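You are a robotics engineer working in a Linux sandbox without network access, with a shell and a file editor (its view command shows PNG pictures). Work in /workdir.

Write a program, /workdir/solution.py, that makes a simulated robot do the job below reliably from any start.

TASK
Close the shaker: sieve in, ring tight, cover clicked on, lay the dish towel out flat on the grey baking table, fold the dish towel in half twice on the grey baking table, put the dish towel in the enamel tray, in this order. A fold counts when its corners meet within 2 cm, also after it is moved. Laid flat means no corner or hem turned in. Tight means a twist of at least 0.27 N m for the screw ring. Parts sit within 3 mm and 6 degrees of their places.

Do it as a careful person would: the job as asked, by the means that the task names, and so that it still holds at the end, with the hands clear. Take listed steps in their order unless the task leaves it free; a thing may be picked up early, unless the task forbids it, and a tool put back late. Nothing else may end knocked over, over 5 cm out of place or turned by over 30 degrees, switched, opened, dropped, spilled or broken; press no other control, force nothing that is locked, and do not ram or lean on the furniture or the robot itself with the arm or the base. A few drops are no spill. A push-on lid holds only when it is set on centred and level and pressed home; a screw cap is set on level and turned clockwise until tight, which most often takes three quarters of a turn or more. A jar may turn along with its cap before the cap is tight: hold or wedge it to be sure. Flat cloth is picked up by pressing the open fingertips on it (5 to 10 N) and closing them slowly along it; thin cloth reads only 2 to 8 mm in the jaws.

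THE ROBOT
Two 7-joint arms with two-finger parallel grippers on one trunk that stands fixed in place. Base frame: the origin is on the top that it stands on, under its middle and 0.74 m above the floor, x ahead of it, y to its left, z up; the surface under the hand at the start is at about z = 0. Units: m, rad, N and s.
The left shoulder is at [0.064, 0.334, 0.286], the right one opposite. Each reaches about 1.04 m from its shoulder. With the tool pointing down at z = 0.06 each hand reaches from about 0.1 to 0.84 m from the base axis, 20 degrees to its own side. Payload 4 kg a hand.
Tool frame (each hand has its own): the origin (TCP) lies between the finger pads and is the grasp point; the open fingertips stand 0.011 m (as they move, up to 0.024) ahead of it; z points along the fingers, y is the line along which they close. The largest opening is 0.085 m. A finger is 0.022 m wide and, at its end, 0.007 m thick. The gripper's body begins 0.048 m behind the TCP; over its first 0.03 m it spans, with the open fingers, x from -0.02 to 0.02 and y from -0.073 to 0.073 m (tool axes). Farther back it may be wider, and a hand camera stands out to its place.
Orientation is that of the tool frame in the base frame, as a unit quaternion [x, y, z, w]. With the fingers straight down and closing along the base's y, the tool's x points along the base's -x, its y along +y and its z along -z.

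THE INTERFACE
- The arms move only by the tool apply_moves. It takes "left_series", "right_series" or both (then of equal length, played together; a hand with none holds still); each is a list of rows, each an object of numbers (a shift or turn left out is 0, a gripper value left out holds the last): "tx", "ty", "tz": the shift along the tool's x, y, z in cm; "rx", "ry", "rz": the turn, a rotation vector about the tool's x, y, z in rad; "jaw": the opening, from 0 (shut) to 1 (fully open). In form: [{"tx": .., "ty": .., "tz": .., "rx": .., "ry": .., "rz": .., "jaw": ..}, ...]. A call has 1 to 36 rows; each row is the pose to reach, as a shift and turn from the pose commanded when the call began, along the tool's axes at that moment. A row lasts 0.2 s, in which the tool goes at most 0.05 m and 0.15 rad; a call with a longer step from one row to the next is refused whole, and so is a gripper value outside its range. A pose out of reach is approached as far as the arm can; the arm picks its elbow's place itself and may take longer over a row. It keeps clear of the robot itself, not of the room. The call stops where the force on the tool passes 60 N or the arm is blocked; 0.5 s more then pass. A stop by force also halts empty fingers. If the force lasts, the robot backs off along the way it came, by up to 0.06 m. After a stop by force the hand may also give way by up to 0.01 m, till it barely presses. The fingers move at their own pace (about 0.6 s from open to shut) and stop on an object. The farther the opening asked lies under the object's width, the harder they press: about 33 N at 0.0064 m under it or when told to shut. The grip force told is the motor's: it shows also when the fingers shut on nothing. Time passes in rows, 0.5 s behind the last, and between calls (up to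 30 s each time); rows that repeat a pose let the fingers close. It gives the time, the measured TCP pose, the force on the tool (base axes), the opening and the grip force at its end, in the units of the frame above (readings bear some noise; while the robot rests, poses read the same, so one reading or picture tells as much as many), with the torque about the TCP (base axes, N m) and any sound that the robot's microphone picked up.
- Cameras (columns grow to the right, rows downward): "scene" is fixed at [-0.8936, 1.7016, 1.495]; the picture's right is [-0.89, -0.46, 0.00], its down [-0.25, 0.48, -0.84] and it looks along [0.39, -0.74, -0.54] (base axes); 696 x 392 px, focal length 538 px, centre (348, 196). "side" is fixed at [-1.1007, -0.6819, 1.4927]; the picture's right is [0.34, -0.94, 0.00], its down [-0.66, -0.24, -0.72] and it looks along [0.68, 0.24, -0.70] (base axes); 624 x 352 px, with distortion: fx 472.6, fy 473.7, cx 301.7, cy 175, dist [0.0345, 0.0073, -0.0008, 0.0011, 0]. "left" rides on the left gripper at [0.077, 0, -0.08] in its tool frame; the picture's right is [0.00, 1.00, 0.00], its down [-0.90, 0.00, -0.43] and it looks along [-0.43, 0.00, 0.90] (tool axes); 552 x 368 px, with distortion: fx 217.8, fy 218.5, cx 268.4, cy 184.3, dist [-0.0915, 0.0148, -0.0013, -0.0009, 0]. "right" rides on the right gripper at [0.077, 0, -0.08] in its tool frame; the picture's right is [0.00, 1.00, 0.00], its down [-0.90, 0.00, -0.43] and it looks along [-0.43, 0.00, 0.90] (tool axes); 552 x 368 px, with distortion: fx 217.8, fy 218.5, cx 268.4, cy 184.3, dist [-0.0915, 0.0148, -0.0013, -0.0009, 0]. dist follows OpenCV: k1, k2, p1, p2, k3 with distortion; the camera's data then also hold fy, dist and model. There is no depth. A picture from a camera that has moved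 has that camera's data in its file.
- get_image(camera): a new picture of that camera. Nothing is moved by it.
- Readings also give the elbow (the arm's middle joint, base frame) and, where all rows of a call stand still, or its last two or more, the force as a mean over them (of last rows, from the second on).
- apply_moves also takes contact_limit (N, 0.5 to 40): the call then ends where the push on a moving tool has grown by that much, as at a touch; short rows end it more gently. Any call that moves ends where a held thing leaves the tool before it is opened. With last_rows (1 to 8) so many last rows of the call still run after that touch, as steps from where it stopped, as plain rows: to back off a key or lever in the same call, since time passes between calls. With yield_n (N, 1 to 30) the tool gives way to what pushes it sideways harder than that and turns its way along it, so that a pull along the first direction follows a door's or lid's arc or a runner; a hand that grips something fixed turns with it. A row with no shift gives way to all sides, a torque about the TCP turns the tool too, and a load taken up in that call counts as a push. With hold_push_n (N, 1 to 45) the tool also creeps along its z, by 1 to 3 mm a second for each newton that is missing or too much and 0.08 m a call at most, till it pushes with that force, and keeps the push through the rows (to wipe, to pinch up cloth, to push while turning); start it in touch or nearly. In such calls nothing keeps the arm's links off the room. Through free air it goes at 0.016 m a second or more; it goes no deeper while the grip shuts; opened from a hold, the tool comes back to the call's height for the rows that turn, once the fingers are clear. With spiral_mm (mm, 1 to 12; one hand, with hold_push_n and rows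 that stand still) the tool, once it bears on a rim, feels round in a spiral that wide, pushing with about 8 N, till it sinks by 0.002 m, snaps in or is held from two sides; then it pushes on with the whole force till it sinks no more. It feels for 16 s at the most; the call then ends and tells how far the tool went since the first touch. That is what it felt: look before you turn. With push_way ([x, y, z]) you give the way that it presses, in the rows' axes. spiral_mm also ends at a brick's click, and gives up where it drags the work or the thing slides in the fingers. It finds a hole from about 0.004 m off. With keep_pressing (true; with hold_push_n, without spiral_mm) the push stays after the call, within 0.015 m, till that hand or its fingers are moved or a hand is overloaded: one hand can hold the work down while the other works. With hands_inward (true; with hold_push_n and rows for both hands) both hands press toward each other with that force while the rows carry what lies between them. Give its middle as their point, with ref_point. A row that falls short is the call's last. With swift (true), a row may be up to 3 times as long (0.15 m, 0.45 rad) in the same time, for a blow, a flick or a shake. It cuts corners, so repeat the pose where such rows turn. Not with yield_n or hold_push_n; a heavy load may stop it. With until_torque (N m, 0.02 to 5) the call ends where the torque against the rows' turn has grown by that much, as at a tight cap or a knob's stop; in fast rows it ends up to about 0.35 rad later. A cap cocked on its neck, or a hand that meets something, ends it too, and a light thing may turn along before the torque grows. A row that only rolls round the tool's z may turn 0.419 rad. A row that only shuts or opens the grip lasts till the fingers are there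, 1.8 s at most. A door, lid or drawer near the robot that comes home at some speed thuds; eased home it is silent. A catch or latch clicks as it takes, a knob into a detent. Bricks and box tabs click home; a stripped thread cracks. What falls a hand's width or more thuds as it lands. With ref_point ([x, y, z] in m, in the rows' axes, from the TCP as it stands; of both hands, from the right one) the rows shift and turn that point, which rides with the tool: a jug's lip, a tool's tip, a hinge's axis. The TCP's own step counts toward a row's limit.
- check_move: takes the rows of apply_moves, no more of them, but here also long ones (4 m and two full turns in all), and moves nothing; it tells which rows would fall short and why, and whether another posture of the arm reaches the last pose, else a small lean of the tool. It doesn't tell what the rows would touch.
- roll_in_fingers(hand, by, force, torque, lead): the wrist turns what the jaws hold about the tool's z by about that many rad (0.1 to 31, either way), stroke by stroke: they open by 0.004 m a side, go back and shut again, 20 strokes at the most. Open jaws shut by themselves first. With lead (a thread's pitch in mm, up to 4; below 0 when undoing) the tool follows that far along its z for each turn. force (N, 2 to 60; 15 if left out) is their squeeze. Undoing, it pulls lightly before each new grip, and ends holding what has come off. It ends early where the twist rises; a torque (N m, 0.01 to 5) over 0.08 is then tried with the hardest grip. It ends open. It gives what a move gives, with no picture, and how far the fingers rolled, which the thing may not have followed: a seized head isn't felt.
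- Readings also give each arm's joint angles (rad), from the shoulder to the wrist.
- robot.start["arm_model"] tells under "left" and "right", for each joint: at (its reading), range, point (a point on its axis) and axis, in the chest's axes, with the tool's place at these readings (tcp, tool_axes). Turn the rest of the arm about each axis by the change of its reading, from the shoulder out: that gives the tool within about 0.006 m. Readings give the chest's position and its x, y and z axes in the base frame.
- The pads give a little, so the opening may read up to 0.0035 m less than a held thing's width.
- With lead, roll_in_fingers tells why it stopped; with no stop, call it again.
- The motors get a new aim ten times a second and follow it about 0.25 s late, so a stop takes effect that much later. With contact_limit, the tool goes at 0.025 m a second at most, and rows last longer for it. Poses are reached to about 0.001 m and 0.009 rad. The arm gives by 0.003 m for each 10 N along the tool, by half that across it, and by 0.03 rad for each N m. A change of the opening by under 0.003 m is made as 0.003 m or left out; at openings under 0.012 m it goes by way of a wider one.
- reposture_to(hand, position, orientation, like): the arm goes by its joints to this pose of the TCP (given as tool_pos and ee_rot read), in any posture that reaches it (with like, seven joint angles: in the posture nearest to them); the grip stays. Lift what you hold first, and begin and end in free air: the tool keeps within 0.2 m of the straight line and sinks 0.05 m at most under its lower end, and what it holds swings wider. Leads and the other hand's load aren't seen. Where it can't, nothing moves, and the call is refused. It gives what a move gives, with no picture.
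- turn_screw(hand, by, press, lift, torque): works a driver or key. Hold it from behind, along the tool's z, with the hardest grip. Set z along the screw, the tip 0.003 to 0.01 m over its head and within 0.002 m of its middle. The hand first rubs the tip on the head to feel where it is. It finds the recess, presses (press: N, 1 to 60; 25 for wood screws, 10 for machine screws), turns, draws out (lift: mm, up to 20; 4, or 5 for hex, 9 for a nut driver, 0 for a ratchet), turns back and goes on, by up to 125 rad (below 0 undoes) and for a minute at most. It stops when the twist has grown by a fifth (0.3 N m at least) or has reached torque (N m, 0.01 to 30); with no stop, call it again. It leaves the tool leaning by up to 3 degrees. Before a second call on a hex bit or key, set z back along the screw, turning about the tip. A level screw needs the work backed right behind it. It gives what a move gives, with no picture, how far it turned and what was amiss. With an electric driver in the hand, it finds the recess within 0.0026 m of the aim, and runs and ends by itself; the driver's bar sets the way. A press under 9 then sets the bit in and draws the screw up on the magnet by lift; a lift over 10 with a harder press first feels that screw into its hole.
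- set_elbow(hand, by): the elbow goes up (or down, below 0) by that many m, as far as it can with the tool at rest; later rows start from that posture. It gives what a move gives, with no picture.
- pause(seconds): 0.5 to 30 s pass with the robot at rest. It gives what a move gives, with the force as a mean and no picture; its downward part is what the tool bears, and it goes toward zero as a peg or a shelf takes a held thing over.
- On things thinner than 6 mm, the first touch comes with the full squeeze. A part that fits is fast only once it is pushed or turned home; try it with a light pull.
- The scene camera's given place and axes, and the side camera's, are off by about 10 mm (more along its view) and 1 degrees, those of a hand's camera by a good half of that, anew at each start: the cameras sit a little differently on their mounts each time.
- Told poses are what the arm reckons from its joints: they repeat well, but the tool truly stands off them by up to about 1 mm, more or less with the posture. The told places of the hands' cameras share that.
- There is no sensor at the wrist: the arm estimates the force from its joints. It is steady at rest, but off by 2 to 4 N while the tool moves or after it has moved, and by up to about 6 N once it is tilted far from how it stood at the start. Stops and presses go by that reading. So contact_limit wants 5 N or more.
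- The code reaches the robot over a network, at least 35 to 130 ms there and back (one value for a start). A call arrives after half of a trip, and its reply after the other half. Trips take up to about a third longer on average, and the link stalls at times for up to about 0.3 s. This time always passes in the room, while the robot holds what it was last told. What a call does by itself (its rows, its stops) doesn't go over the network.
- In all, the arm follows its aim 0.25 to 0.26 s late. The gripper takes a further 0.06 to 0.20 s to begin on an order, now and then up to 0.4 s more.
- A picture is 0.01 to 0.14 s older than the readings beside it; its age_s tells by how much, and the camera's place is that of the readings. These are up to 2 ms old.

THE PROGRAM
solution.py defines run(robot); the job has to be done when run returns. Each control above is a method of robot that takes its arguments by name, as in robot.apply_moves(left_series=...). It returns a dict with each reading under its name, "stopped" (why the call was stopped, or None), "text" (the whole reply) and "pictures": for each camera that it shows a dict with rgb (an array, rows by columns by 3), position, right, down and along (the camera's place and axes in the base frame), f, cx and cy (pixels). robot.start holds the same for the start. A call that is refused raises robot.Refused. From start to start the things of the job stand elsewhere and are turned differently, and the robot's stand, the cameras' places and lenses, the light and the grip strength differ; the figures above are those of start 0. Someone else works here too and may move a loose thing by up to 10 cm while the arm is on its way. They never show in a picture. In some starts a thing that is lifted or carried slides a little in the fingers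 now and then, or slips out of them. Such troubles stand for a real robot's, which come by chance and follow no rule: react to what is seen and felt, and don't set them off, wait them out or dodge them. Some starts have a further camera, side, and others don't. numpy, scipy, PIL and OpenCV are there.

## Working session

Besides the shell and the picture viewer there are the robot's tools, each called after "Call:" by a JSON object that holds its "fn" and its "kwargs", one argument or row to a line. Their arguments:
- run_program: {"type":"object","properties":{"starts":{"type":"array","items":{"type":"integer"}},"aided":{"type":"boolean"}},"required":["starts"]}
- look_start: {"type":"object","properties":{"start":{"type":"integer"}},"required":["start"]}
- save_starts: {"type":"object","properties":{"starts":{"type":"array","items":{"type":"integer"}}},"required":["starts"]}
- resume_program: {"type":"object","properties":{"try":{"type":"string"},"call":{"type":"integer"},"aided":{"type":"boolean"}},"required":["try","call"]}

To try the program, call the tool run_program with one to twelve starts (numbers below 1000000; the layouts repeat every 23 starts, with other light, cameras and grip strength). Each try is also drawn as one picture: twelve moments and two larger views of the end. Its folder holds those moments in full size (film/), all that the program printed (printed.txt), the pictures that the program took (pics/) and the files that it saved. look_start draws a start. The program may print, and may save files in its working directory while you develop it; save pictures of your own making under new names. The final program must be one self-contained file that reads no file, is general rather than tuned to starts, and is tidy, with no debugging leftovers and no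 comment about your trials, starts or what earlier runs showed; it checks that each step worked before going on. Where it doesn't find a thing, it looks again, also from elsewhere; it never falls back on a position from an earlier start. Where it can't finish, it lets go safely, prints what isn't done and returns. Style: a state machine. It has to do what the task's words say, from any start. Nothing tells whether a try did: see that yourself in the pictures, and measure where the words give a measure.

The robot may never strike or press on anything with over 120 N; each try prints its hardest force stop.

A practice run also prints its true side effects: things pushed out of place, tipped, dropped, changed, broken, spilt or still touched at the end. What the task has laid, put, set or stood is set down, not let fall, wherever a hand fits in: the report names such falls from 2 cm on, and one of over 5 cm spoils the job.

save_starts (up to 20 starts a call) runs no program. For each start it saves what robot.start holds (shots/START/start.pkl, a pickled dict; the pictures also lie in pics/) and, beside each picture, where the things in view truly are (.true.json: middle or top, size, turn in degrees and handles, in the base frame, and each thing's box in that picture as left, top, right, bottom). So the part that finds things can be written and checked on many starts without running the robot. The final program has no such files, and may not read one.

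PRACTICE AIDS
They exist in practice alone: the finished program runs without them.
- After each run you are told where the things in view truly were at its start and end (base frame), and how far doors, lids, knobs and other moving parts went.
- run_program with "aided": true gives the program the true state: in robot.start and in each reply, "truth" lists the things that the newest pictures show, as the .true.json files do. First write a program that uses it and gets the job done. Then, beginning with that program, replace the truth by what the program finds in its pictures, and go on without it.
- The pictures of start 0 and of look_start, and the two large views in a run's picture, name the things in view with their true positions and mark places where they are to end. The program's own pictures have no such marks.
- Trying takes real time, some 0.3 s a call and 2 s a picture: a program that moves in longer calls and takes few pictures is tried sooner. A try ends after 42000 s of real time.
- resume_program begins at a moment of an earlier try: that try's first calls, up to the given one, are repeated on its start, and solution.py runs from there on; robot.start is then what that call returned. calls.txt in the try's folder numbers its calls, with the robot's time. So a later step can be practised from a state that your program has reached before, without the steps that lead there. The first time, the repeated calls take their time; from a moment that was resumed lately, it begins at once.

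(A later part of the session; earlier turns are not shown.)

```bash
cd /workdir && cat src/f_towel.py
```

```text
# ---------------------------------------------------------------- handling the towel

THINNEST = 0.0013               # jaws that read less have only nipped the hem


def touching(point, axes, width, clearance, out):
    """Where the TCP stands when the pads are just over a point near an edge of the cloth; `out` leads off the cloth.

    A pitched hand touches with one corner of each pad, which has to be on the cloth as well as the pad's middle.
    """
    raised = axes[:, 0] * np.clip(0.11 * axes[2, 0], -0.011, 0.011)
    share = np.clip(0.5 - 0.7 * unit(raised) @ out, 0, 1)
    return at_height(point, clearance) - axes[:, 2] * tip_ahead(width) + raised * (share, share, 1)


def holding(point, axes, width=None):
    """The pose in which the shut fingertips are at a point."""
    return to(point - axes[:, 2] * tip_ahead(0), axes, width)


def leaning(way, angle):
    """The turn that leans a hand's wrist toward a level direction."""
    return turned(np.cross(Z, way) * angle)


def trailing(depth, run):
    """Steps (along, up) that lay hanging cloth down such that its hem is drawn along from the first touch."""
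    lying = np.array([length for length in (1e-4, 0.012, 0.03, 0.06, 0.1, 0.15, 0.2) if length < 0.7 * depth])
    pull, hanging = 0.4 * lying, depth - lying
    drawn = (run - depth) * 0.8 * np.minimum(0.3 + lying / 0.02, 1)
    return [*zip(drawn + lying + pull * np.arcsinh(hanging / pull), np.hypot(hanging, pull) - pull), (run, 0.013)]


def outward(corners):
    """The ways in which the corners of a polygon point."""
    sides = unit(np.roll(corners, -1, axis=0) - corners)
    return unit(np.roll(sides, 1, axis=0) - sides)


def off_wall(position):
    """The nearest place in which a hand can turn freely."""
    return np.minimum(position, (0.6, 1, 1))


def yaw_of(axes):
    return heading(axes[:, 1]) - PI / 2


def wrist_roll(hand, position, yaw):
    """About how far the last joint of a hand that points down is from the middle of its range."""
    return wrapped(yaw - PI - heading(position - SHOULDER[hand]))


def pinch_axes(hand, point, way, turn=0.0):
    """A hand's axes for a pinch that closes along `way` as nearly as reach allows and can then make that turn."""
    offset, pitch = np.mgrid[-1.5:1.51:0.05, -0.6:0.61:0.025].reshape(2, -1)
    easy = heading(point - SHOULDER[hand]) + PI + 0.4 * SIDE[hand] - turn / 2
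    yaw = easy + wrapped(heading(way) + PI / 2 + offset - easy, PI)
    wrist = norm((point - SHOULDER[hand])[:2] + 0.31 * (np.sin(pitch) * [np.cos(yaw), np.sin(yaw)]).T)
    centres, radii = hand_spheres(-Z * tip_ahead(0), np.eye(3), 0.04)
    wallward = -np.c_[np.cos(yaw) * np.cos(pitch), np.sin(yaw), np.cos(yaw) * np.sin(pitch)]
    body = point[0] + (wallward @ centres.T + radii - 0.07 * centres[:, 2])[:, -10:].max(axis=1)
    trouble = np.abs(wrist - np.clip(wrist, 0.275, 0.7)) + np.maximum(body + 0.016 - WALL_X, 0)
    best = np.argmin(offset ** 2 + pitch ** 2 + 100 * trouble)
    return down(yaw[best], pitch[best])


def corner_keys(spots):
    """Given a point and the way out at a corner for each hand: key poses by the fingertips' inset and height."""
    axes = {h: pinch_axes(h, *spots[h]) for h in spots}

    def key(inset, height, lean=0.0, width=None):
        tilted = {h: leaning(out, lean) @ axes[h] for h, (_, out) in spots.items()}
        return {h: to(touching(point - out * inset, tilted[h], 0, height, out), tilted[h], width)
                for h, (point, out) in spots.items()}

    return key


class Towel:
    """What all work on the towel shares: looking at it, pinching it up and letting it go."""

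    MIDDLE = vec(0.48, 0, 0)    # of the free part of the table in front of both arms
    SURVEY = {h: to((0.49, 0.18 * SIDE[h], 0.28), inward(h, 0), OPEN) for h in HANDS}
    ASIDE = {h: to((0.47, 0.45 * SIDE[h], 0.25), inward(h, 0.6), OPEN) for h in HANDS}

    def __init__(self, arms, eyes, board, red_things):
        self.arms, self.eyes, self.board = arms, eyes, board
        self.red_things = red_things    # outlines of what must not be taken for the towel

    def take_posture(self):
        self.arms.go({h: to(at_height(self.arms.place(h), 0.28), width=OPEN) for h in HANDS})
        for hand in HANDS[::-1]:
            self.arms.reposture(hand, *self.SURVEY[hand][:2])

    def approach(self, key):
        """Move empty hands through free air; each wrist turns away from the wall, and the way that it can go."""
        arms, keys = self.arms, [{}, {}, {}]
        for hand, (goal, axes, width) in key.items():
            start, now = arms.place(hand), arms.axes(hand)
            turn = (wrist_roll(hand, goal, yaw_of(axes)) - wrist_roll(hand, start, yaw_of(now))
                    + heading(goal - SHOULDER[hand]) - heading(start - SHOULDER[hand]))
            if start[0] > 0.6:
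                keys[0][hand] = to(off_wall(start))
            if abs(turn) > 2.8:
                keys[1][hand] = to(off_wall(at_height((start + goal) / 2, max(start[2], goal[2]))),
                                   down(yaw_of(now) + turn / 2), width)
            keys[2][hand] = to(off_wall(goal), axes, width)
        for part in keys + [key] * any(goal[0] > 0.6 for goal, _, _ in key.values()):
            if part:
                arms.leave(part)

    def outline(self, *hands, centre=MIDDLE, reach=(0.25, 0.38), height=0.002):
        outline = Outline(Plan([self.eyes.look(h) for h in hands], centre, reach, self.red_things, height))
        draw(self.arms, outline)  # DEV
        return outline

    def survey(self, height=0.002):
        """Look down on the working area with both cameras; a flipped wrist or a drifted elbow is set right."""
        with contextlib.suppress(Failed):
            self.approach(self.SURVEY)
        for hand, (position, axes, _) in self.SURVEY.items():
            joints = self.arms.reading[hand + '_joint angles']
            if joints[5] < 0 or abs(joints[2]) > 1.1 or norm(self.arms.place(hand) - position) > 0.01:
                self.arms.reposture(hand, position, axes)
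        return self.outline(*HANDS, height=height)

    def find(self):
        """Points of the towel, wherever it lies."""
        stations = [('right', (0.36, -0.22, 0.24), down(1.1 * PI)), *[(h, *self.SURVEY[h][:2]) for h in HANDS],
                    ('right', (0.42, -0.6, 0.28), down(0.8 * PI, 0.1)), ('left', (0.38, 0.3, 0.28), down(PI))]
        for hand, position, axes in stations:
            points = red_patch(self.eyes.look_from(hand, vec(*position), axes), self.red_things)
            if points is not None:
                return points
        raise Failed('the towel was not found')

    def clear(self, tip):
        """Whether the fingers have room round a tip."""
        return self.board.beyond(tip.place)[0] > 0.04 and tip.place[0] < WALL_X - 0.03

    def holds(self, hand):
        return 0.0006 < self.arms.width(hand) < 0.02

    def check_hold(self, *hands):
        for hand in hands:
            if not self.holds(hand):
                raise Failed(f'the {hand} hand does not hold the towel')

    def pinch(self, spots, width, push=7, clearance=0.004, step=0.0):
        """Pinch the cloth up from the table; spots gives a point, the hand's axes and the way out for each hand.

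        Where the outer finger stands beside the cloth, the hand tilts so that it is lower by `step`.
        """
        arms, widths = self.arms, [width] * 2 + list(np.arange(width - 0.01, 0.012, -0.01)) + [0]

        def tilted(hand, opening):
            _, axes, out = spots[hand]
            return leaning(out, math.asin(step / (max(opening, 0.016) + 0.004))) @ axes

        goals = {h: touching(spots[h][0], tilted(h, width), width, clearance, spots[h][2]) for h in spots}
        self.approach({h: to(goals[h] + Z * 0.06, tilted(h, width), width) for h in spots})
        arms.leave({h: to(goals[h]) for h in spots})
        rows = {h + '_series': arms.series(h, [(goals[h] + (tilted(h, width) - tilted(h, w))[:, 2] * 0.02, tilted(h, w), w)
                                               for w in widths]) for h in spots}
        arms.call('apply_moves', **rows, hold_push_n=push)
        snap(self.eyes, 'shut', list(spots))  # DEV

    def release(self, *hands, width=0.04):
        """Open these hands where they are and lift them off the cloth."""
        self.arms.leave({**{h: to(width=width) for h in hands}, 'rows': 2})
        self.arms.leave({h: to(self.arms.place(h) + Z * 0.06) for h in hands})

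    def check_layers(self, hands, thinnest, thickest):
        """Let go again unless the jaws' openings show the right number of layers."""
        if not all(thinnest < self.arms.width(h) < thickest for h in hands):
            self.release(*hands, width=0.05)
            raise Failed('the fingers did not get the right layers')

    def let_go(self):
        """Lay down in the working area what the hands still hold, and open them."""
        arms, held = self.arms, [h for h in HANDS if self.holds(h)]
        arms.leave({h: to(at_height(arms.place(h), max(arms.place(h)[2], 0.09)), None, 0 if h in held else 0.04) for h in HANDS})
        goals = {h: vec(0.47, arms.place(h)[1], 0.04) for h in held}
        if len(held) == 1:
            self.approach({OTHER[held[0]]: self.ASIDE[OTHER[held[0]]]})
            goals[held[0]][1] = 0.28 * SIDE[held[0]]
        if held:
            arms.leave({h: to(goals[h] + Z * 0.05, down(yaw_of(arms.axes(h)))) for h in held})
            arms.leave({h: to(goals[h]) for h in held})
            self.release(*held)


class Spreading(Towel):
    """Untangles the towel and lays it out flat, with its long sides across in front of the robot."""

    NEAR, FAR = 0.28, 0.7       # between which the towel is laid

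    def pinch_tips(self, tips, turns, inset=0.012, width=0.046):
        """Pinch up tips of the towel, such that the hands can make these turns afterwards."""
        points = {h: tip.place - tip.out * inset for h, tip in tips.items()}
        self.pinch({h: (points[h], pinch_axes(h, points[h], tip.out, turns[h]), tip.out) for h, tip in tips.items()},
                   width, step=0.0012)
        self.arms.leave({h: to(self.arms.place(h) + Z * 0.025) for h in tips})

    def take(self, hand, tip):
        """Grip the towel at a tip, or farther in if the hand stays empty."""
        for inset, width in ((0.011, 0.042), (0.022, 0.07)):
            self.pinch_tips({hand: tip}, {hand: 0}, inset, width)
            if THINNEST < self.arms.width(hand) < 0.012:
                return
            self.release(hand)
        raise Failed('the towel could not be pinched up')

    def take_first(self):
        """Grip the towel by the tip that sticks out farthest; tells with which hand."""
        points = self.find()
        centre = np.median(points, axis=0)
        hand = 'left' if centre[1] > 0.05 else 'right'
        end = points[np.argmax(norm(points - centre) - 2 * np.maximum(0.2 - points[:, 0], 0))]
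        axes = pinch_axes(hand, end, np.cross(Z, end - SHOULDER[hand]))
        self.approach({hand: holding(at_height(end, 0.13), axes, OPEN), OTHER[hand]: self.ASIDE[OTHER[hand]]})
        outline = self.outline(hand, centre=end, reach=(0.2, 0.2))
        tips = [tip for tip in outline.tips() if norm(tip.place - end) < 0.07 and self.clear(tip)]
        if not tips:
            raise Failed('the towel shows no tip')
        tip = max(tips, key=lambda tip: norm(tip.place - centre) - 0.1 * tip.angle)
        say('first', hand, end, tip.place, tip.out, tip.angle)  # DEV
        self.take(hand, tip)
        return hand

    def drag(self, hand):
        """Let the towel hang from one hand and draw it out across the table; gives its outline."""
        arms, other = self.arms, OTHER[hand]

        def pose(y, z, pitch):
            return {hand: to((0.47, SIDE[hand] * y, z), inward(hand, pitch), 0)}

        self.approach({other: self.ASIDE[other]})
        arms.go({hand: to(off_wall(at_height(arms.place(hand), 0.15)))}, pose(0.05, 0.48, 1.1), pose(-0.2, 0.61, 1.42),
                pose(-0.28, 0.61, 1.42), soft=3)
        snap(self.eyes, 'hang', [other])  # DEV
        arms.go(pose(-0.17, 0.55, 1.35), pose(0.1, 0.29, 1.0), {**pose(0.34, 0.06, 0.6), other: self.SURVEY[other]},
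                pose(0.4, 0.04, 0.6), soft=3)
        self.check_hold(hand)
        return self.outline(other)

    def untangle(self, tips=()):
        """Hand over hand until two opposite corners are held, then lay the towel out by them."""
        arms, tip = self.arms, min(tips, key=lambda tip: tip.angle, default=None)
        if tip is None:
            hand = self.take_first()
        else:
            hand = 'left' if tip.place[1] > 0 else 'right'
            self.approach({OTHER[hand]: self.ASIDE[OTHER[hand]]})
            self.take(hand, tip)
        for least in (0.55, 0.44, 0.44, 0):
            tips, other = self.drag(hand).tips(), OTHER[hand]
            if not tips:
                raise Failed("the towel's tail is not in view")
            tail = max(tips, key=lambda tip: norm(tip.place - arms.place(hand)))
            length = norm((tail.place - arms.place(hand))[:2])
            say('tail', tail.place, tail.angle, 'length', length)  # DEV
            self.take(other, tail)
            if length > least:
                return self.lay_out({h: inward(h, 0) for h in HANDS}, 1, 0.28, 0.28)
            self.release(hand)
            hand = other

    def spread(self, ends, centre):
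        """Lift the towel by the ends of a long hem and lay it out with the other side up."""
        tips = dict(zip(HANDS, sorted(ends, key=lambda end: -end.place[1])))
        way = np.sign(np.cross(centre - tips['right'].place, tips['left'].place - tips['right'].place)[2])
        turns = {h: wrapped(heading(vec(-way, -SIDE[h])) - heading(tips[h].out)) for h in HANDS}
        say('spread', way, turns)  # DEV
        self.pinch_tips(tips, turns)
        self.check_layers(HANDS, THINNEST, 0.005)
        yaws = {h: yaw_of(self.arms.axes(h)) + turns[h] for h in HANDS}
        self.lay_out({h: down(yaws[h] + wrapped(-way * SIDE[h] * PI / 4 - yaws[h], PI)) for h in HANDS}, way, 0.26, 0.32)

    def lay_out(self, upright, way, widest, depth):
        """Let the towel hang between the hands, `depth` long, and lay it down along x, this way."""
        arms, start = self.arms, self.NEAR if way > 0 else self.FAR
        half = min(widest, norm((arms.place('left') - arms.place('right'))[:2]) / 2 - 0.01)

        def both(run, z, aside=0.0, width=0):
            x = start + way * run
            lean = leaning(-X, np.interp(x, (0.3, 0.6, 0.7), (-0.15, 0.2 + 0.4 * z, 0.35 + 1.1 * z)))
            return {h: holding(vec(x, SIDE[h] * (half + aside), z), lean @ leaning(Y * SIDE[h], 0.5) @ upright[h], width)
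                    for h in HANDS}

        arms.go({h: to(off_wall(at_height(arms.place(h), 0.1))) for h in HANDS}, both(0.2, 0.28), both(0.08, 0.37), both(0, 0.37), soft=3)
        self.check_hold(*HANDS)
        arms.go(both(0, 0.37, widest - half), step=0.003, contact_limit=6)
        half = np.subtract(*[arms.place(h) + arms.axes(h)[:, 2] * tip_ahead(0) for h in HANDS])[1] / 2 - 0.003
        snap(self.eyes, 'taut', ['left'])  # DEV
        run = depth + 0.04
        arms.go(both(0, depth + 0.015), *[both(*step) for step in trailing(depth, run)], soft=3)
        self.check_hold(*HANDS)
        snap(self.eyes, 'laid')  # DEV
        arms.go({**both(run, 0.016, 0, 0.03), 'rows': 2})
        arms.leave(both(run, 0.07, 0.02, None))

    def in_place(self, corners):
        """Whether the towel lies such that both hands can work on it."""
        return (unit(corners[1] - corners[0])[1] > 0.97 and abs(corners[:, 1].mean()) < 0.06
                and self.NEAR < corners[:, 0].min() and corners[:, 0].max() < self.FAR - 0.007)

    def size_up(self, spots):
        """Look at corners from over the towel and from straight above: a tip that stands up shifts between the views."""
        key, sights = corner_keys(spots), {h: [] for h in spots}
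        for move, inset in ((self.approach, 0.125), (self.arms.leave, 0.008)):
            move(key(inset, 0.04, width=0.06))
            for hand, (corner, out) in spots.items():
                view = self.eyes.look(hand)
                reach, breadth = Outline(Plan([view], corner - out * 0.04, (0.12, 0.12), self.red_things, 0.001)).nose(corner, out)
                sights[hand].append((reach, breadth, (corner + out * reach - view.place) @ out / view.place[2]))
        found = {}
        for hand, (corner, out) in spots.items():
            (reach, own_reach), breadths, slants = np.transpose(sights[hand])
            height = (reach - own_reach) / (slants[0] - slants[1])
            found[hand] = Corner(corner + out * (own_reach - max(height, 0.004)), height, breadths.min())
            say('CORNER', hand, mm(corner[:2]), 'reach', mm([reach, own_reach]), 'breadth', mm(breadths), 'height', mm(height), 'true', nearest_corner(self.arms, corner, out))  # DEV
        return found

    def bend_back(self, spots):
        """Grip standing tips clear of the table and bend them the other way by peeling them back; tells which hands did."""
        arms, key = self.arms, corner_keys(spots)
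        arms.leave(key(0, 0.003, width=0.055))
        arms.leave({**key(0, 0.003, width=0), 'rows': 3})
        held = [h for h in spots if self.holds(h)]
        if held:
            key = corner_keys({h: spots[h] for h in held})
            with contextlib.suppress(Parted):
                arms.go(key(0.005, 0.02), key(0.04, 0.04, 0.15), key(0.075, 0.02, 0.3), key(0.08, 0.005, 0.3), {'rows': 2},
                        key(0.05, 0.035), key(0.004, 0.014), step=0.02)
        self.release(*spots, width=0.035)
        return held

    def smooth(self, corners, bluntest):
        """Take the creases out of two corners, one for each hand; tells how many stay blunt, as one turned under does."""
        spots, blunt = dict(corners), {}
        for tries_left in (3, 2, 1, 0):
            seen = self.size_up(spots)
            blunt.update({h: corner.breadth > bluntest and corner.height < 0.006 for h, corner in seen.items()})
            creased = {h: (corner.crease, spots[h][1]) for h, corner in seen.items() if blunt[h] or corner.height > 0.004}
            held = self.bend_back(creased) if creased and tries_left else ()
            spots = {h: spots[h] for h in creased if h in held or seen[h].height > 0.006}
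            if not spots:
                break
        return sum(blunt.values())

    def wipe(self, corner, out, missing):
        """Wipe a corner outward, which opens it if it lies turned over on top, and press it down."""
        hand = 'left' if corner[1] > 0 else 'right'
        key, start = corner_keys({hand: (corner, out)}), 0.045 + 2 * missing
        self.approach(key(start, 0.05, width=0))
        for step in (key(start, 0.0045), {**key(0.008, 0.004), 'rows': 6}, {**key(0.008, -0.001), 'rows': 2}, key(0.008, 0.05)):
            self.arms.leave(step)
        snap(self.eyes, 'wiped', [hand])  # DEV


class Folding(Towel):
    """Folds the towel by lifting it along a middle line and laying it down again, and draws it into the tray."""

    OVER_TRAY = [to(position, down(yaw * PI), OPEN)
                 for position, yaw in (((0.2, -0.63, 0.31), 0.8), ((0.36, -0.6, 0.33), 1), ((0.2, -0.74, 0.3), 0.6))]

    def grip_line(self, ends, axes, width, clearance, thinnest):
        """Pinch the towel up across a line, at both its ends; ends gives the point on the edge for each hand."""
        outs = {h: unit(ends[h] - ends[OTHER[h]]) for h in HANDS}
        self.pinch({h: (ends[h] - outs[h] * 0.017, axes[h], outs[h]) for h in HANDS}, width, 10, clearance)
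        self.arms.leave({h: to(self.arms.place(h) + Z * 0.015) for h in HANDS})
        self.check_layers(HANDS, thinnest, 0.018)

    def fold(self, depth, end, turn, way, lean):
        """Lift the gripped line, turn it, and lay the towel down along `way` so that the line comes to `end`."""
        arms, run = self.arms, depth + 0.085
        held = {h: (arms.place(h) + arms.axes(h)[:, 2] * tip_ahead(0), arms.axes(h)) for h in HANDS}
        middle, start = sum(point for point, _ in held.values()) / 2, end - way * run

        def both(place, z, share, turn=turn, width=0, back=0.0):
            spin, tilt = turned(Z * turn), leaning(way, lean * share)
            return {h: holding(at_height(place + spin @ (point - middle), z) + tilt[:, 2] * back, tilt @ spin @ axes, width)
                    for h, (point, axes) in held.items()}

        shares = np.linspace(0, 1, 2 + int(abs(turn) / 0.4))
        arms.go(both(middle, depth * 0.8, 0, 0),
                *[both(middle + (start - middle) * u, depth + 0.028, 0.3 * u, turn * u) for u in shares], soft=3)
        self.check_hold(*HANDS)
        snap(self.eyes, 'apex')  # DEV
        arms.go(*[both(start + way * along, up, max(0.3, along / run)) for along, up in trailing(depth, run)], soft=3)
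        self.check_hold(*HANDS)
        snap(self.eyes, 'landed', ['right'])  # DEV
        arms.leave({**both(end, 0.013 + 0.006 * lean, 1, width=0.025), 'rows': 2})
        arms.leave(both(end + way * 0.01, 0.02, 0.6, width=None, back=0.06))

    def first_fold(self, outline, corners):
        """The short hems come together; the crease ends up on the left."""
        ends = {'left': outline.middle(*corners[:2]), 'right': outline.middle(*corners[2:])}
        back, far = unit(ends['right'] - ends['left']), ends['left'][0]
        off_the_wall = {'left': np.interp(far, (0.65, 0.7), (0.25, 0.6)), 'right': np.interp(far, (0.65, 0.7), (0, 0.55))}
        self.grip_line(ends, {h: leaning(back, off_the_wall[h]) @ down(heading(back)) for h in HANDS}, 0.046, 0.003, THINNEST)
        self.fold(LONG / 2 - 0.012, vec(0.46, 0.13, 0), -heading(-back), Y, 0.6)

    def second_fold(self, outline, corners):
        """The long hems come together, with the crease on the right. The far half, which lands on top, needs less cloth."""
        left, right = sorted((outline.middle(*corners[:2]), outline.middle(*corners[2:])), key=lambda end: -end[1])
        ends = {'left': left + X * 0.001, 'right': right + X * 0.005}
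        yaw, way = heading(ends['left'] - ends['right']), unit(vec(0.1, -1, 0))
        self.grip_line(ends, dict.fromkeys(HANDS, down(yaw)), 0.069, 0.006, 0.0028)
        self.fold(SHORT / 2 - 0.015, vec(0.44, -0.045, 0), wrapped(heading(way) - PI / 2 - yaw), way, 0.7)

    def find_tray(self):
        views = []
        for station in self.OVER_TRAY:
            self.approach({**self.SURVEY, 'right': station})
            views.append(self.eyes.look('right'))
            try:
                return Tray(views)
            except Failed:
                pass
        raise Failed('the tray was not found')

    @staticmethod
    def tow_path(tip, back, tray):
        """The way for the towing fingers, from a curve for the point 0.2 m behind them that the towel turns about."""
        trail = tray.axes @ turned(Z * 0.68)[:, 0]
        first, last = tip + back * 0.225, tray.centre - tray.axes @ (0.092, 0.057, 0) + trail * 0.2
        knots = np.array([first, (0.44, -0.33, 0), last + trail * 0.16, last])
        curve = CubicHermiteSpline((0, 1), knots[::3], 3 * np.diff(knots, axis=0)[::2])
        shares = np.linspace(0.12, 1, 10)
        return curve(shares) + 0.2 * unit(curve(shares, 1)), unit(curve(shares, 1))

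    def put_away(self, corners, tray):
        """Grip all layers at the corner where the creases meet, and tow the towel over the table into the tray."""
        arms, index = self.arms, np.argmin(corners @ (1, 1, 0))
        tip, out = corners[index], outward(corners)[index]
        axes = pinch_axes('right', tip, out, 0.3)
        self.pinch({'right': (tip - out * 0.0255, axes, out)}, 0.065, 8, 0.008, step=0.0048)
        self.check_layers(('right',), 0.0028, 0.018)
        keys = [holding(at_height(tip - out * 0.01, 0.021), axes, 0)]
        points, ways = self.tow_path(tip, unit(corners[index - 2] - tip), tray)
        for point, way in zip(points, ways):
            aside = (point - SHOULDER['right']) * [1, 1, 0]
            lean = leaning(unit(aside), np.clip((0.29 - norm(aside)) / 0.3, 0, 0.5))
            height = min(np.interp(tray.beyond(point), (0.03, 0.16), (0.09, 0.022)), 0.04 + 0.7 * norm(point - points[-1]))
            keys.append(holding(at_height(point, height), lean @ turned(Z * (heading(way) - heading(out))) @ axes))
        arms.move('right', *keys, to(keys[-1][0] - Z * 0.024), soft=3)
        self.check_hold('right')
        snap(self.eyes, 'towed', ['right'])  # DEV
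        self.release('right', width=0.03)

    def lies_in(self, tray):
        """Whether all of the towel lies inside the tray's rim."""
        self.approach({'right': self.OVER_TRAY[0]})
        view = self.eyes.look('right')
        outline = Outline(Plan([view], tray.centre, (0.26, 0.26), height=0.012))
        draw(self.arms, outline)  # DEV
        say('INSIDE', Tray([view]).beyond(outline.points).max(), outline.rectangle(LONG / 2, SHORT / 2, 0.03) is not None)  # DEV
        return Tray([view]).beyond(outline.points).max() < 0.005
```

Call:
{"fn": "resume_program", "kwargs": {
  "try": "068_start4",
  "call": 256,
  "aided": true
}}

```text
start 4: the program ran to its end; ended at 772 s after 188 calls; force stops 0; side effects: none; picture: runs/075_start4/film.png
truly, at the start (base frame, m): sieve top middle [0.263, 0.23, 0.018], turned -85.0 degrees; screw ring middle [0.047, 0.229, 0.02], turned -90.0 degrees; dust cover middle [0.08, 0.115, 0.019], turned -90.0 degrees; dish towel middle [0.194, -0.237, 0.025], its own corners [[0.267, -0.345, 0.001], [0.157, -0.23, 0.001], [0.082, -0.209, 0.013], [0.257, -0.311, 0.041]], 16% lying open; grey baking table top [0.33, -0.23, 0.0], turned 90.0 degrees; towel tray top [0.133, -0.55, 0.004], turned -100.0 degrees; enamel tray middle [0.133, -0.55, 0.014], turned -100.0 degrees
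truly, at the end (base frame, m): screw ring middle [0.196, 0.125, 0.094], turned 45.0 degrees; dish towel middle [0.504, 0.011, 0.001], its own corners [[0.676, -0.233, 0.001], [0.649, 0.235, 0.02], [0.329, 0.252, 0.001], [0.34, -0.231, 0.006]], 98% lying open; grey baking table top [0.33, -0.23, 0.0], turned 90.0 degrees; towel tray top [0.133, -0.55, 0.004], turned -100.0 degrees; shaker can middle [0.196, 0.125, 0.055], turned -103.0 degrees; small drying board middle [0.136, 0.161, 0.006], turned -90.0 degrees; enamel tray middle [0.133, -0.55, 0.014], turned -100.0 degrees; pink mailer middle [0.315, -0.21, -0.356], turned -90.0 degrees; pink mailer back wall middle [0.418, -0.21, -0.356], turned to -0.0 degrees (shut 90.0, open 0.0); pink mailer right outer wall middle [0.315, -0.355, -0.356], turned to -0.0 degrees (shut 90.0, open 0.0); pink mailer front wall middle [0.212, -0.21, -0.356], turned to 0.0 degrees (shut 90.0, open 0.0)
truly, parts that move: pink mailer lid turns from 90 (shut) to 0 (open) degrees: -0 at the start, -0 to -0 on the way, -0 at the end; pink mailer right lid wing turns from 90 (shut) to 0 (open) degrees: 0 at the start, 0 to 0 on the way, 0 at the end; pink mailer back wall turns from 90 (shut) to 0 (open) degrees: -0 at the start, -0 to -0 on the way, -0 at the end; pink mailer left outer wall turns from 90 (shut) to 0 (open) degrees: 0 at the start, 0 to 0 on the way, 0 at the end; pink mailer right outer wall turns from 90 (shut) to 0 (open) degrees: -0 at the start, -0 to -0 on the way, -0 at the end; pink mailer front wall turns from 90 (shut) to 0 (open) degrees: 0 at the start, 0 to 0 on the way, 0 at the end; pink mailer right wall top turns from 90 (shut) to 0 (open) degrees: 0 at the start, 0 to 0 on the way, 0 at the end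; pink mailer right front ear turns from 90 (shut) to 0 (open) degrees: -0 at the start, -0 to -0 on the way, -0 at the end
inspect quarter: the corners do not meet
```

```bash
cd /workdir && cat src/z_main.py && cat dev/hooks.py
```

```text
# ---------------------------------------------------------------- the state machine

State = collections.namedtuple('State', 'action step visits on_failure')


class Job:
    """Each state does one thing and names the next. A failure leads, by way of free hands, to the state's fallback."""

    STEPS = ('sieve in', 'ring tight', 'cover clicked on', 'towel laid flat', 'first fold', 'second fold', 'towel in the tray')

    def __init__(self, robot):
        self.arms = Arms(robot)
        self.eyes = Eyes(self.arms)
        self.shaker = Shaker(self.arms, self.eyes)
        self.spreading = self.folding = None
        self.outline = self.corners = self.hem = self.tray = None   # what was last seen
        self.wiped, self.tucked = False, None                       # tucked: corners turned under at the far and the near hem
        self.visits = collections.Counter()
        self.states = {
            'look round': State(self.look_round, 0, 3, 'look round'),
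            'sieve': State(self.sieve, 0, 4, 'sieve'),
            'ring': State(self.ring, 1, 4, 'ring'),
            'cover': State(self.cover, 2, 4, 'cover'),
            'turn to towel': State(self.turn_to_towel, 3, 3, 'turn to towel'),
            'untangle': State(self.untangle, 3, 6, 'inspect'),
            'inspect': State(self.inspect, 3, 36, 'untangle'),
            'spread': State(self.spread, 3, 12, 'inspect'),
            'inspect corners': State(self.inspect_corners, 3, 20, 'inspect'),
            'wipe': State(self.wipe, 3, 10, 'inspect'),
            'smooth': State(self.smooth, 3, 10, 'inspect'),
            'first fold': State(self.first_fold, 4, 6, 'inspect'),
            'inspect half': State(self.inspect_half, 4, 10, 'inspect'),
            'second fold': State(self.second_fold, 5, 8, 'inspect half'),
            'find tray': State(self.find_tray, 6, 8, 'find tray'),
            'inspect quarter': State(self.inspect_quarter, 5, 10, 'inspect'),
            'put away': State(self.put_away, 6, 8, 'find tray'),
            'inspect tray': State(self.inspect_tray, 6, 4, 'inspect'),
        }

    def run(self, name='look round'):
        while name != 'done':
            state = self.states[name]
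            self.visits[name] += 1
            say('STATE', name, 'call', self.arms.calls, 't', self.arms.reading['time'])  # DEV
            if name in getattr(self, 'stop', ()) or self.arms.reading['time'] > getattr(self, 'until', 1e9): return  # DEV
            if self.visits[name] > state.visits:
                return print('Not done:', ', '.join(self.STEPS[state.step:]))
            try:
                name = state.action()
            except Failed as trouble:
                print(f'{name}: {trouble}')
                say('FAILED', name, trouble)  # DEV
                self.free_hands()
                name = state.on_failure
        print('Done:', ', '.join(self.STEPS))

    def free_hands(self):
        for _ in range(3):
            try:
                return self.spreading.let_go() if self.spreading else self.shaker.recover()
            except Failed as trouble:
                print(f'letting go: {trouble}')
                say('FAILED letting go', trouble)  # DEV

    # -- the shaker

    def look_round(self):
        self.shaker.prepare()
        return 'sieve'

    def sieve(self):
        self.shaker.put_sieve_in()
        return 'ring'

    def ring(self):
        self.shaker.screw_ring_on()
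        return 'cover'

    def cover(self):
        self.shaker.click_cover_on()
        ring = RING.solid(self.shaker.can + Z * RING.seat, Z)
        self.spreading, self.folding = (kind(self.arms, self.eyes, self.shaker.board, [ring]) for kind in (Spreading, Folding))
        return 'turn to towel'

    # -- laying the towel flat

    def turn_to_towel(self):
        self.spreading.take_posture()
        return 'untangle'

    def untangle(self):
        self.wiped, self.tucked = False, None
        self.spreading.untangle(filter(self.spreading.clear, self.outline.tips()) if self.outline else ())
        return 'inspect'

    def inspect(self):
        self.outline = None
        self.outline = self.spreading.survey()
        self.corners = self.outline.rectangle(LONG, SHORT, 0.025, stretch=(0.06, 0.28))
        if self.corners is not None and self.spreading.in_place(self.corners):
            return 'inspect corners'
        self.hem = self.outline.long_hem(self.spreading.clear)
        return 'spread' if self.hem else 'untangle'

    def inspect_corners(self):
        """Corners that lie turned over are wiped open and creased ones smoothed; spreading turns up what is tucked under."""
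        missing = self.outline.bluntness(self.corners)
        if missing.max() > 0.025 and not self.wiped:
            return 'wipe'
        if self.tucked is None:
            return 'smooth'
        if not any(self.tucked) and self.outline.rectangle(LONG, SHORT, 0.017) is not None:
            return 'first fold'
        tips = [Tip(corner - out * gap, out, PI / 2) for corner, out, gap in zip(self.corners, outward(self.corners), missing)]
        self.hem = tips[:2] if self.tucked[0] < self.tucked[1] else tips[2:]
        return 'spread'

    def spread(self):
        self.wiped, self.tucked = False, None
        self.spreading.spread(self.hem, self.outline.centre)
        return 'inspect'

    def wipe(self):
        self.wiped, self.tucked = True, None
        for corner, out, missing in zip(self.corners, outward(self.corners), self.outline.bluntness(self.corners)):
            if missing > 0.025:
                self.spreading.wipe(corner, out, missing)
        return 'inspect'

    def smooth(self):
        spots, bluntest = list(zip(self.corners, outward(self.corners))), 0.024 + 0.003 * max(0, self.visits['smooth'] - 3)
        self.tucked = [self.spreading.smooth(zip(HANDS, hem), bluntest) for hem in (spots[1::-1], spots[2:])]
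        return 'inspect'

    # -- folding it and putting it away

    def first_fold(self):
        self.folding.first_fold(self.outline, self.corners)
        return 'inspect half'

    def see_packet(self, long, short, height):
        self.outline = self.folding.survey(height)
        self.corners = self.outline.rectangle(long, short, 0.019)
        if self.corners is None:
            raise Failed('the corners do not meet')

    def inspect_half(self):
        self.see_packet(SHORT + 0.004, LONG / 2 - 0.01, 0.004)
        return 'second fold'

    def second_fold(self):
        self.folding.second_fold(self.outline, self.corners)
        return 'find tray'

    def find_tray(self):
        self.tray = self.folding.find_tray()
        return 'inspect quarter'

    def inspect_quarter(self):
        self.see_packet(LONG / 2, SHORT / 2, 0.008)
        return 'put away'

    def put_away(self):
        self.folding.put_away(self.corners, self.tray)
        return 'inspect tray'

    def inspect_tray(self):
        if not self.folding.lies_in(self.tray):
            raise Failed('the towel does not lie inside the tray')
        return 'done'


def run(robot):
    Job(robot).run()
def keep(arms, camera, picture, cam=None, tag=''):
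    name='p%03d%s'%(arms.calls,camera[0])
    d=dict(picture); d['last']={k:v for k,v in arms.reading.items() if k not in('pictures','arm_model')}; d['truth']=arms.truth; d['cam']=camera
    if cam: d['mount']=cam.mount.copy(); d['grey']=cam.grey
    pickle.dump(d,open(name+'.pkl','wb'))
    cv2.imwrite(name+tag+'.png',picture['rgb'][:,:,::-1])
    if not tag: say(arms.calls,'pic',name)
def thing(arms,name):
    if not isinstance(name,str): name={'can':'shaker can','sieve':'sieve top','ring':'screw ring','cover':'dust cover'}[name.name]
    t=next((t for t in arms.truth or [] if t['name']==name),None)
    return t and {k:v for k,v in t.items() if k in('centre','tilt','own_corners','lies_open','yaw')}
    
def corners(arms):
    return np.array(thing(arms,'dish towel')['own_corners'])
def gaps(arms,tag):
    t=thing(arms,'dish towel')
    if not t: return say('GAPS',tag,'unseen')
    c=np.array(t['own_corners']); D=lambda i,j:int(1000*norm(c[i]-c[j]))
    say('GAPS',tag,' '.join('(%d %d %d)'%tuple(np.round(p*1000)) for p in c),'01:%d 32:%d 03:%d 12:%d 02:%d 13:%d'%(D(0,1),D(3,2),D(0,3),D(1,2),D(0,2),D(1,3)),t.get('lies_open'))
def snap(eyes,tag,hands=HANDS):
    for h in hands:
        p=eyes.arms.call('get_image',camera=h)['pictures'][h]; keep(eyes.arms,h,p,eyes.cameras.get(h),tag)
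    gaps(eyes.arms,tag)
def lowest(arms):
    t=thing(arms,'dish towel')
    if not t: return 'unseen'
    c=np.array(t['own_corners']); return 'true', int(c[:,2].argmin()), c[c[:,2].argmin()].tolist()
def draw(arms,o):
    p=o.plan; im=cv2.applyColorMap(np.clip((p.dye+0.2)*200,0,255).astype(np.uint8),cv2.COLORMAP_TURBO)
    for q,tr in zip(((o.points-p.origin)*1000).astype(int),o.true): im[q[0],q[1]]=255*tr
    t=thing(arms,'dish towel')
    for i,c in enumerate(t['own_corners'] if t else []):
        q=((np.array(c)-p.origin)*1000).astype(int); cv2.circle(im,(int(q[1]),int(q[0])),2,(255,0,255),-1)
    for tip in o.tips():
        q=((tip.place-p.origin)*1000).astype(int); r=(q+tip.out*30).astype(int); cv2.line(im,(int(q[1]),int(q[0])),(int(r[1]),int(r[0])),(255,255,255) if tip.angle<1.9 else (0,0,0),2)
    cv2.imwrite('p%03dmap.png'%arms.calls,im[::-1,::-1]); gaps(arms,'survey')
def start_no(): return int(os.getcwd().split('start')[-1])
def setup(robot):
    job=Job(robot); arms,eyes,sh=job.arms,job.eyes,job.shaker; f='/workdir/dev/state_%d.pkl'%start_no()
    if not os.path.exists(f):
        sh.prepare()
        pickle.dump(({h:(c.mount,c.grey) for h,c in eyes.cameras.items()},sh.can,[RING.solid(*sh.loose[RING])] if RING in sh.loose else []),open(f,'wb'))
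    cams,can,red=pickle.load(open(f,'rb'))
    job.spreading,job.folding=[k(arms,eyes,Board(vec(0.135,0.16,0,0.1,0.125)),red) for k in (Spreading,Folding)]
    for h in HANDS: eyes.cameras[h].mount,eyes.cameras[h].grey=cams[h]
    return job
def peek(eyes,hand='left'):
    eyes.arms.call('get_image',camera=hand); return corners(eyes.arms)
def mm(v): return np.round(np.array(v)*1000).astype(int).tolist()
def restore(robot,run):
    import glob
    job=Job(robot); arms,eyes=job.arms,job.eyes
    for h in HANDS:
        d=pickle.load(open(sorted(glob.glob('/workdir/runs/%s/p*%s.pkl'%(run,h[0])))[-1],'rb'))
        eyes.cameras[h].mount,eyes.cameras[h].grey=d['mount'],d['grey']
    job.spreading,job.folding=[k(arms,eyes,Board(vec(0.135,0.16,0,0.1,0.125)),[RING.solid(vec(0.196,0.125,0.087),Z)]) for k in (Spreading,Folding)]
    return job
def nearest_corner(arms,corner,out):
    t=thing(arms,'dish towel')
    if not t: return None
    c=np.array(t['own_corners']); i=int(norm(c-corner).argmin()); return 'c%d'%i, 'd', mm((corner-c[i])@out), 'z', mm(c[i,2])
```

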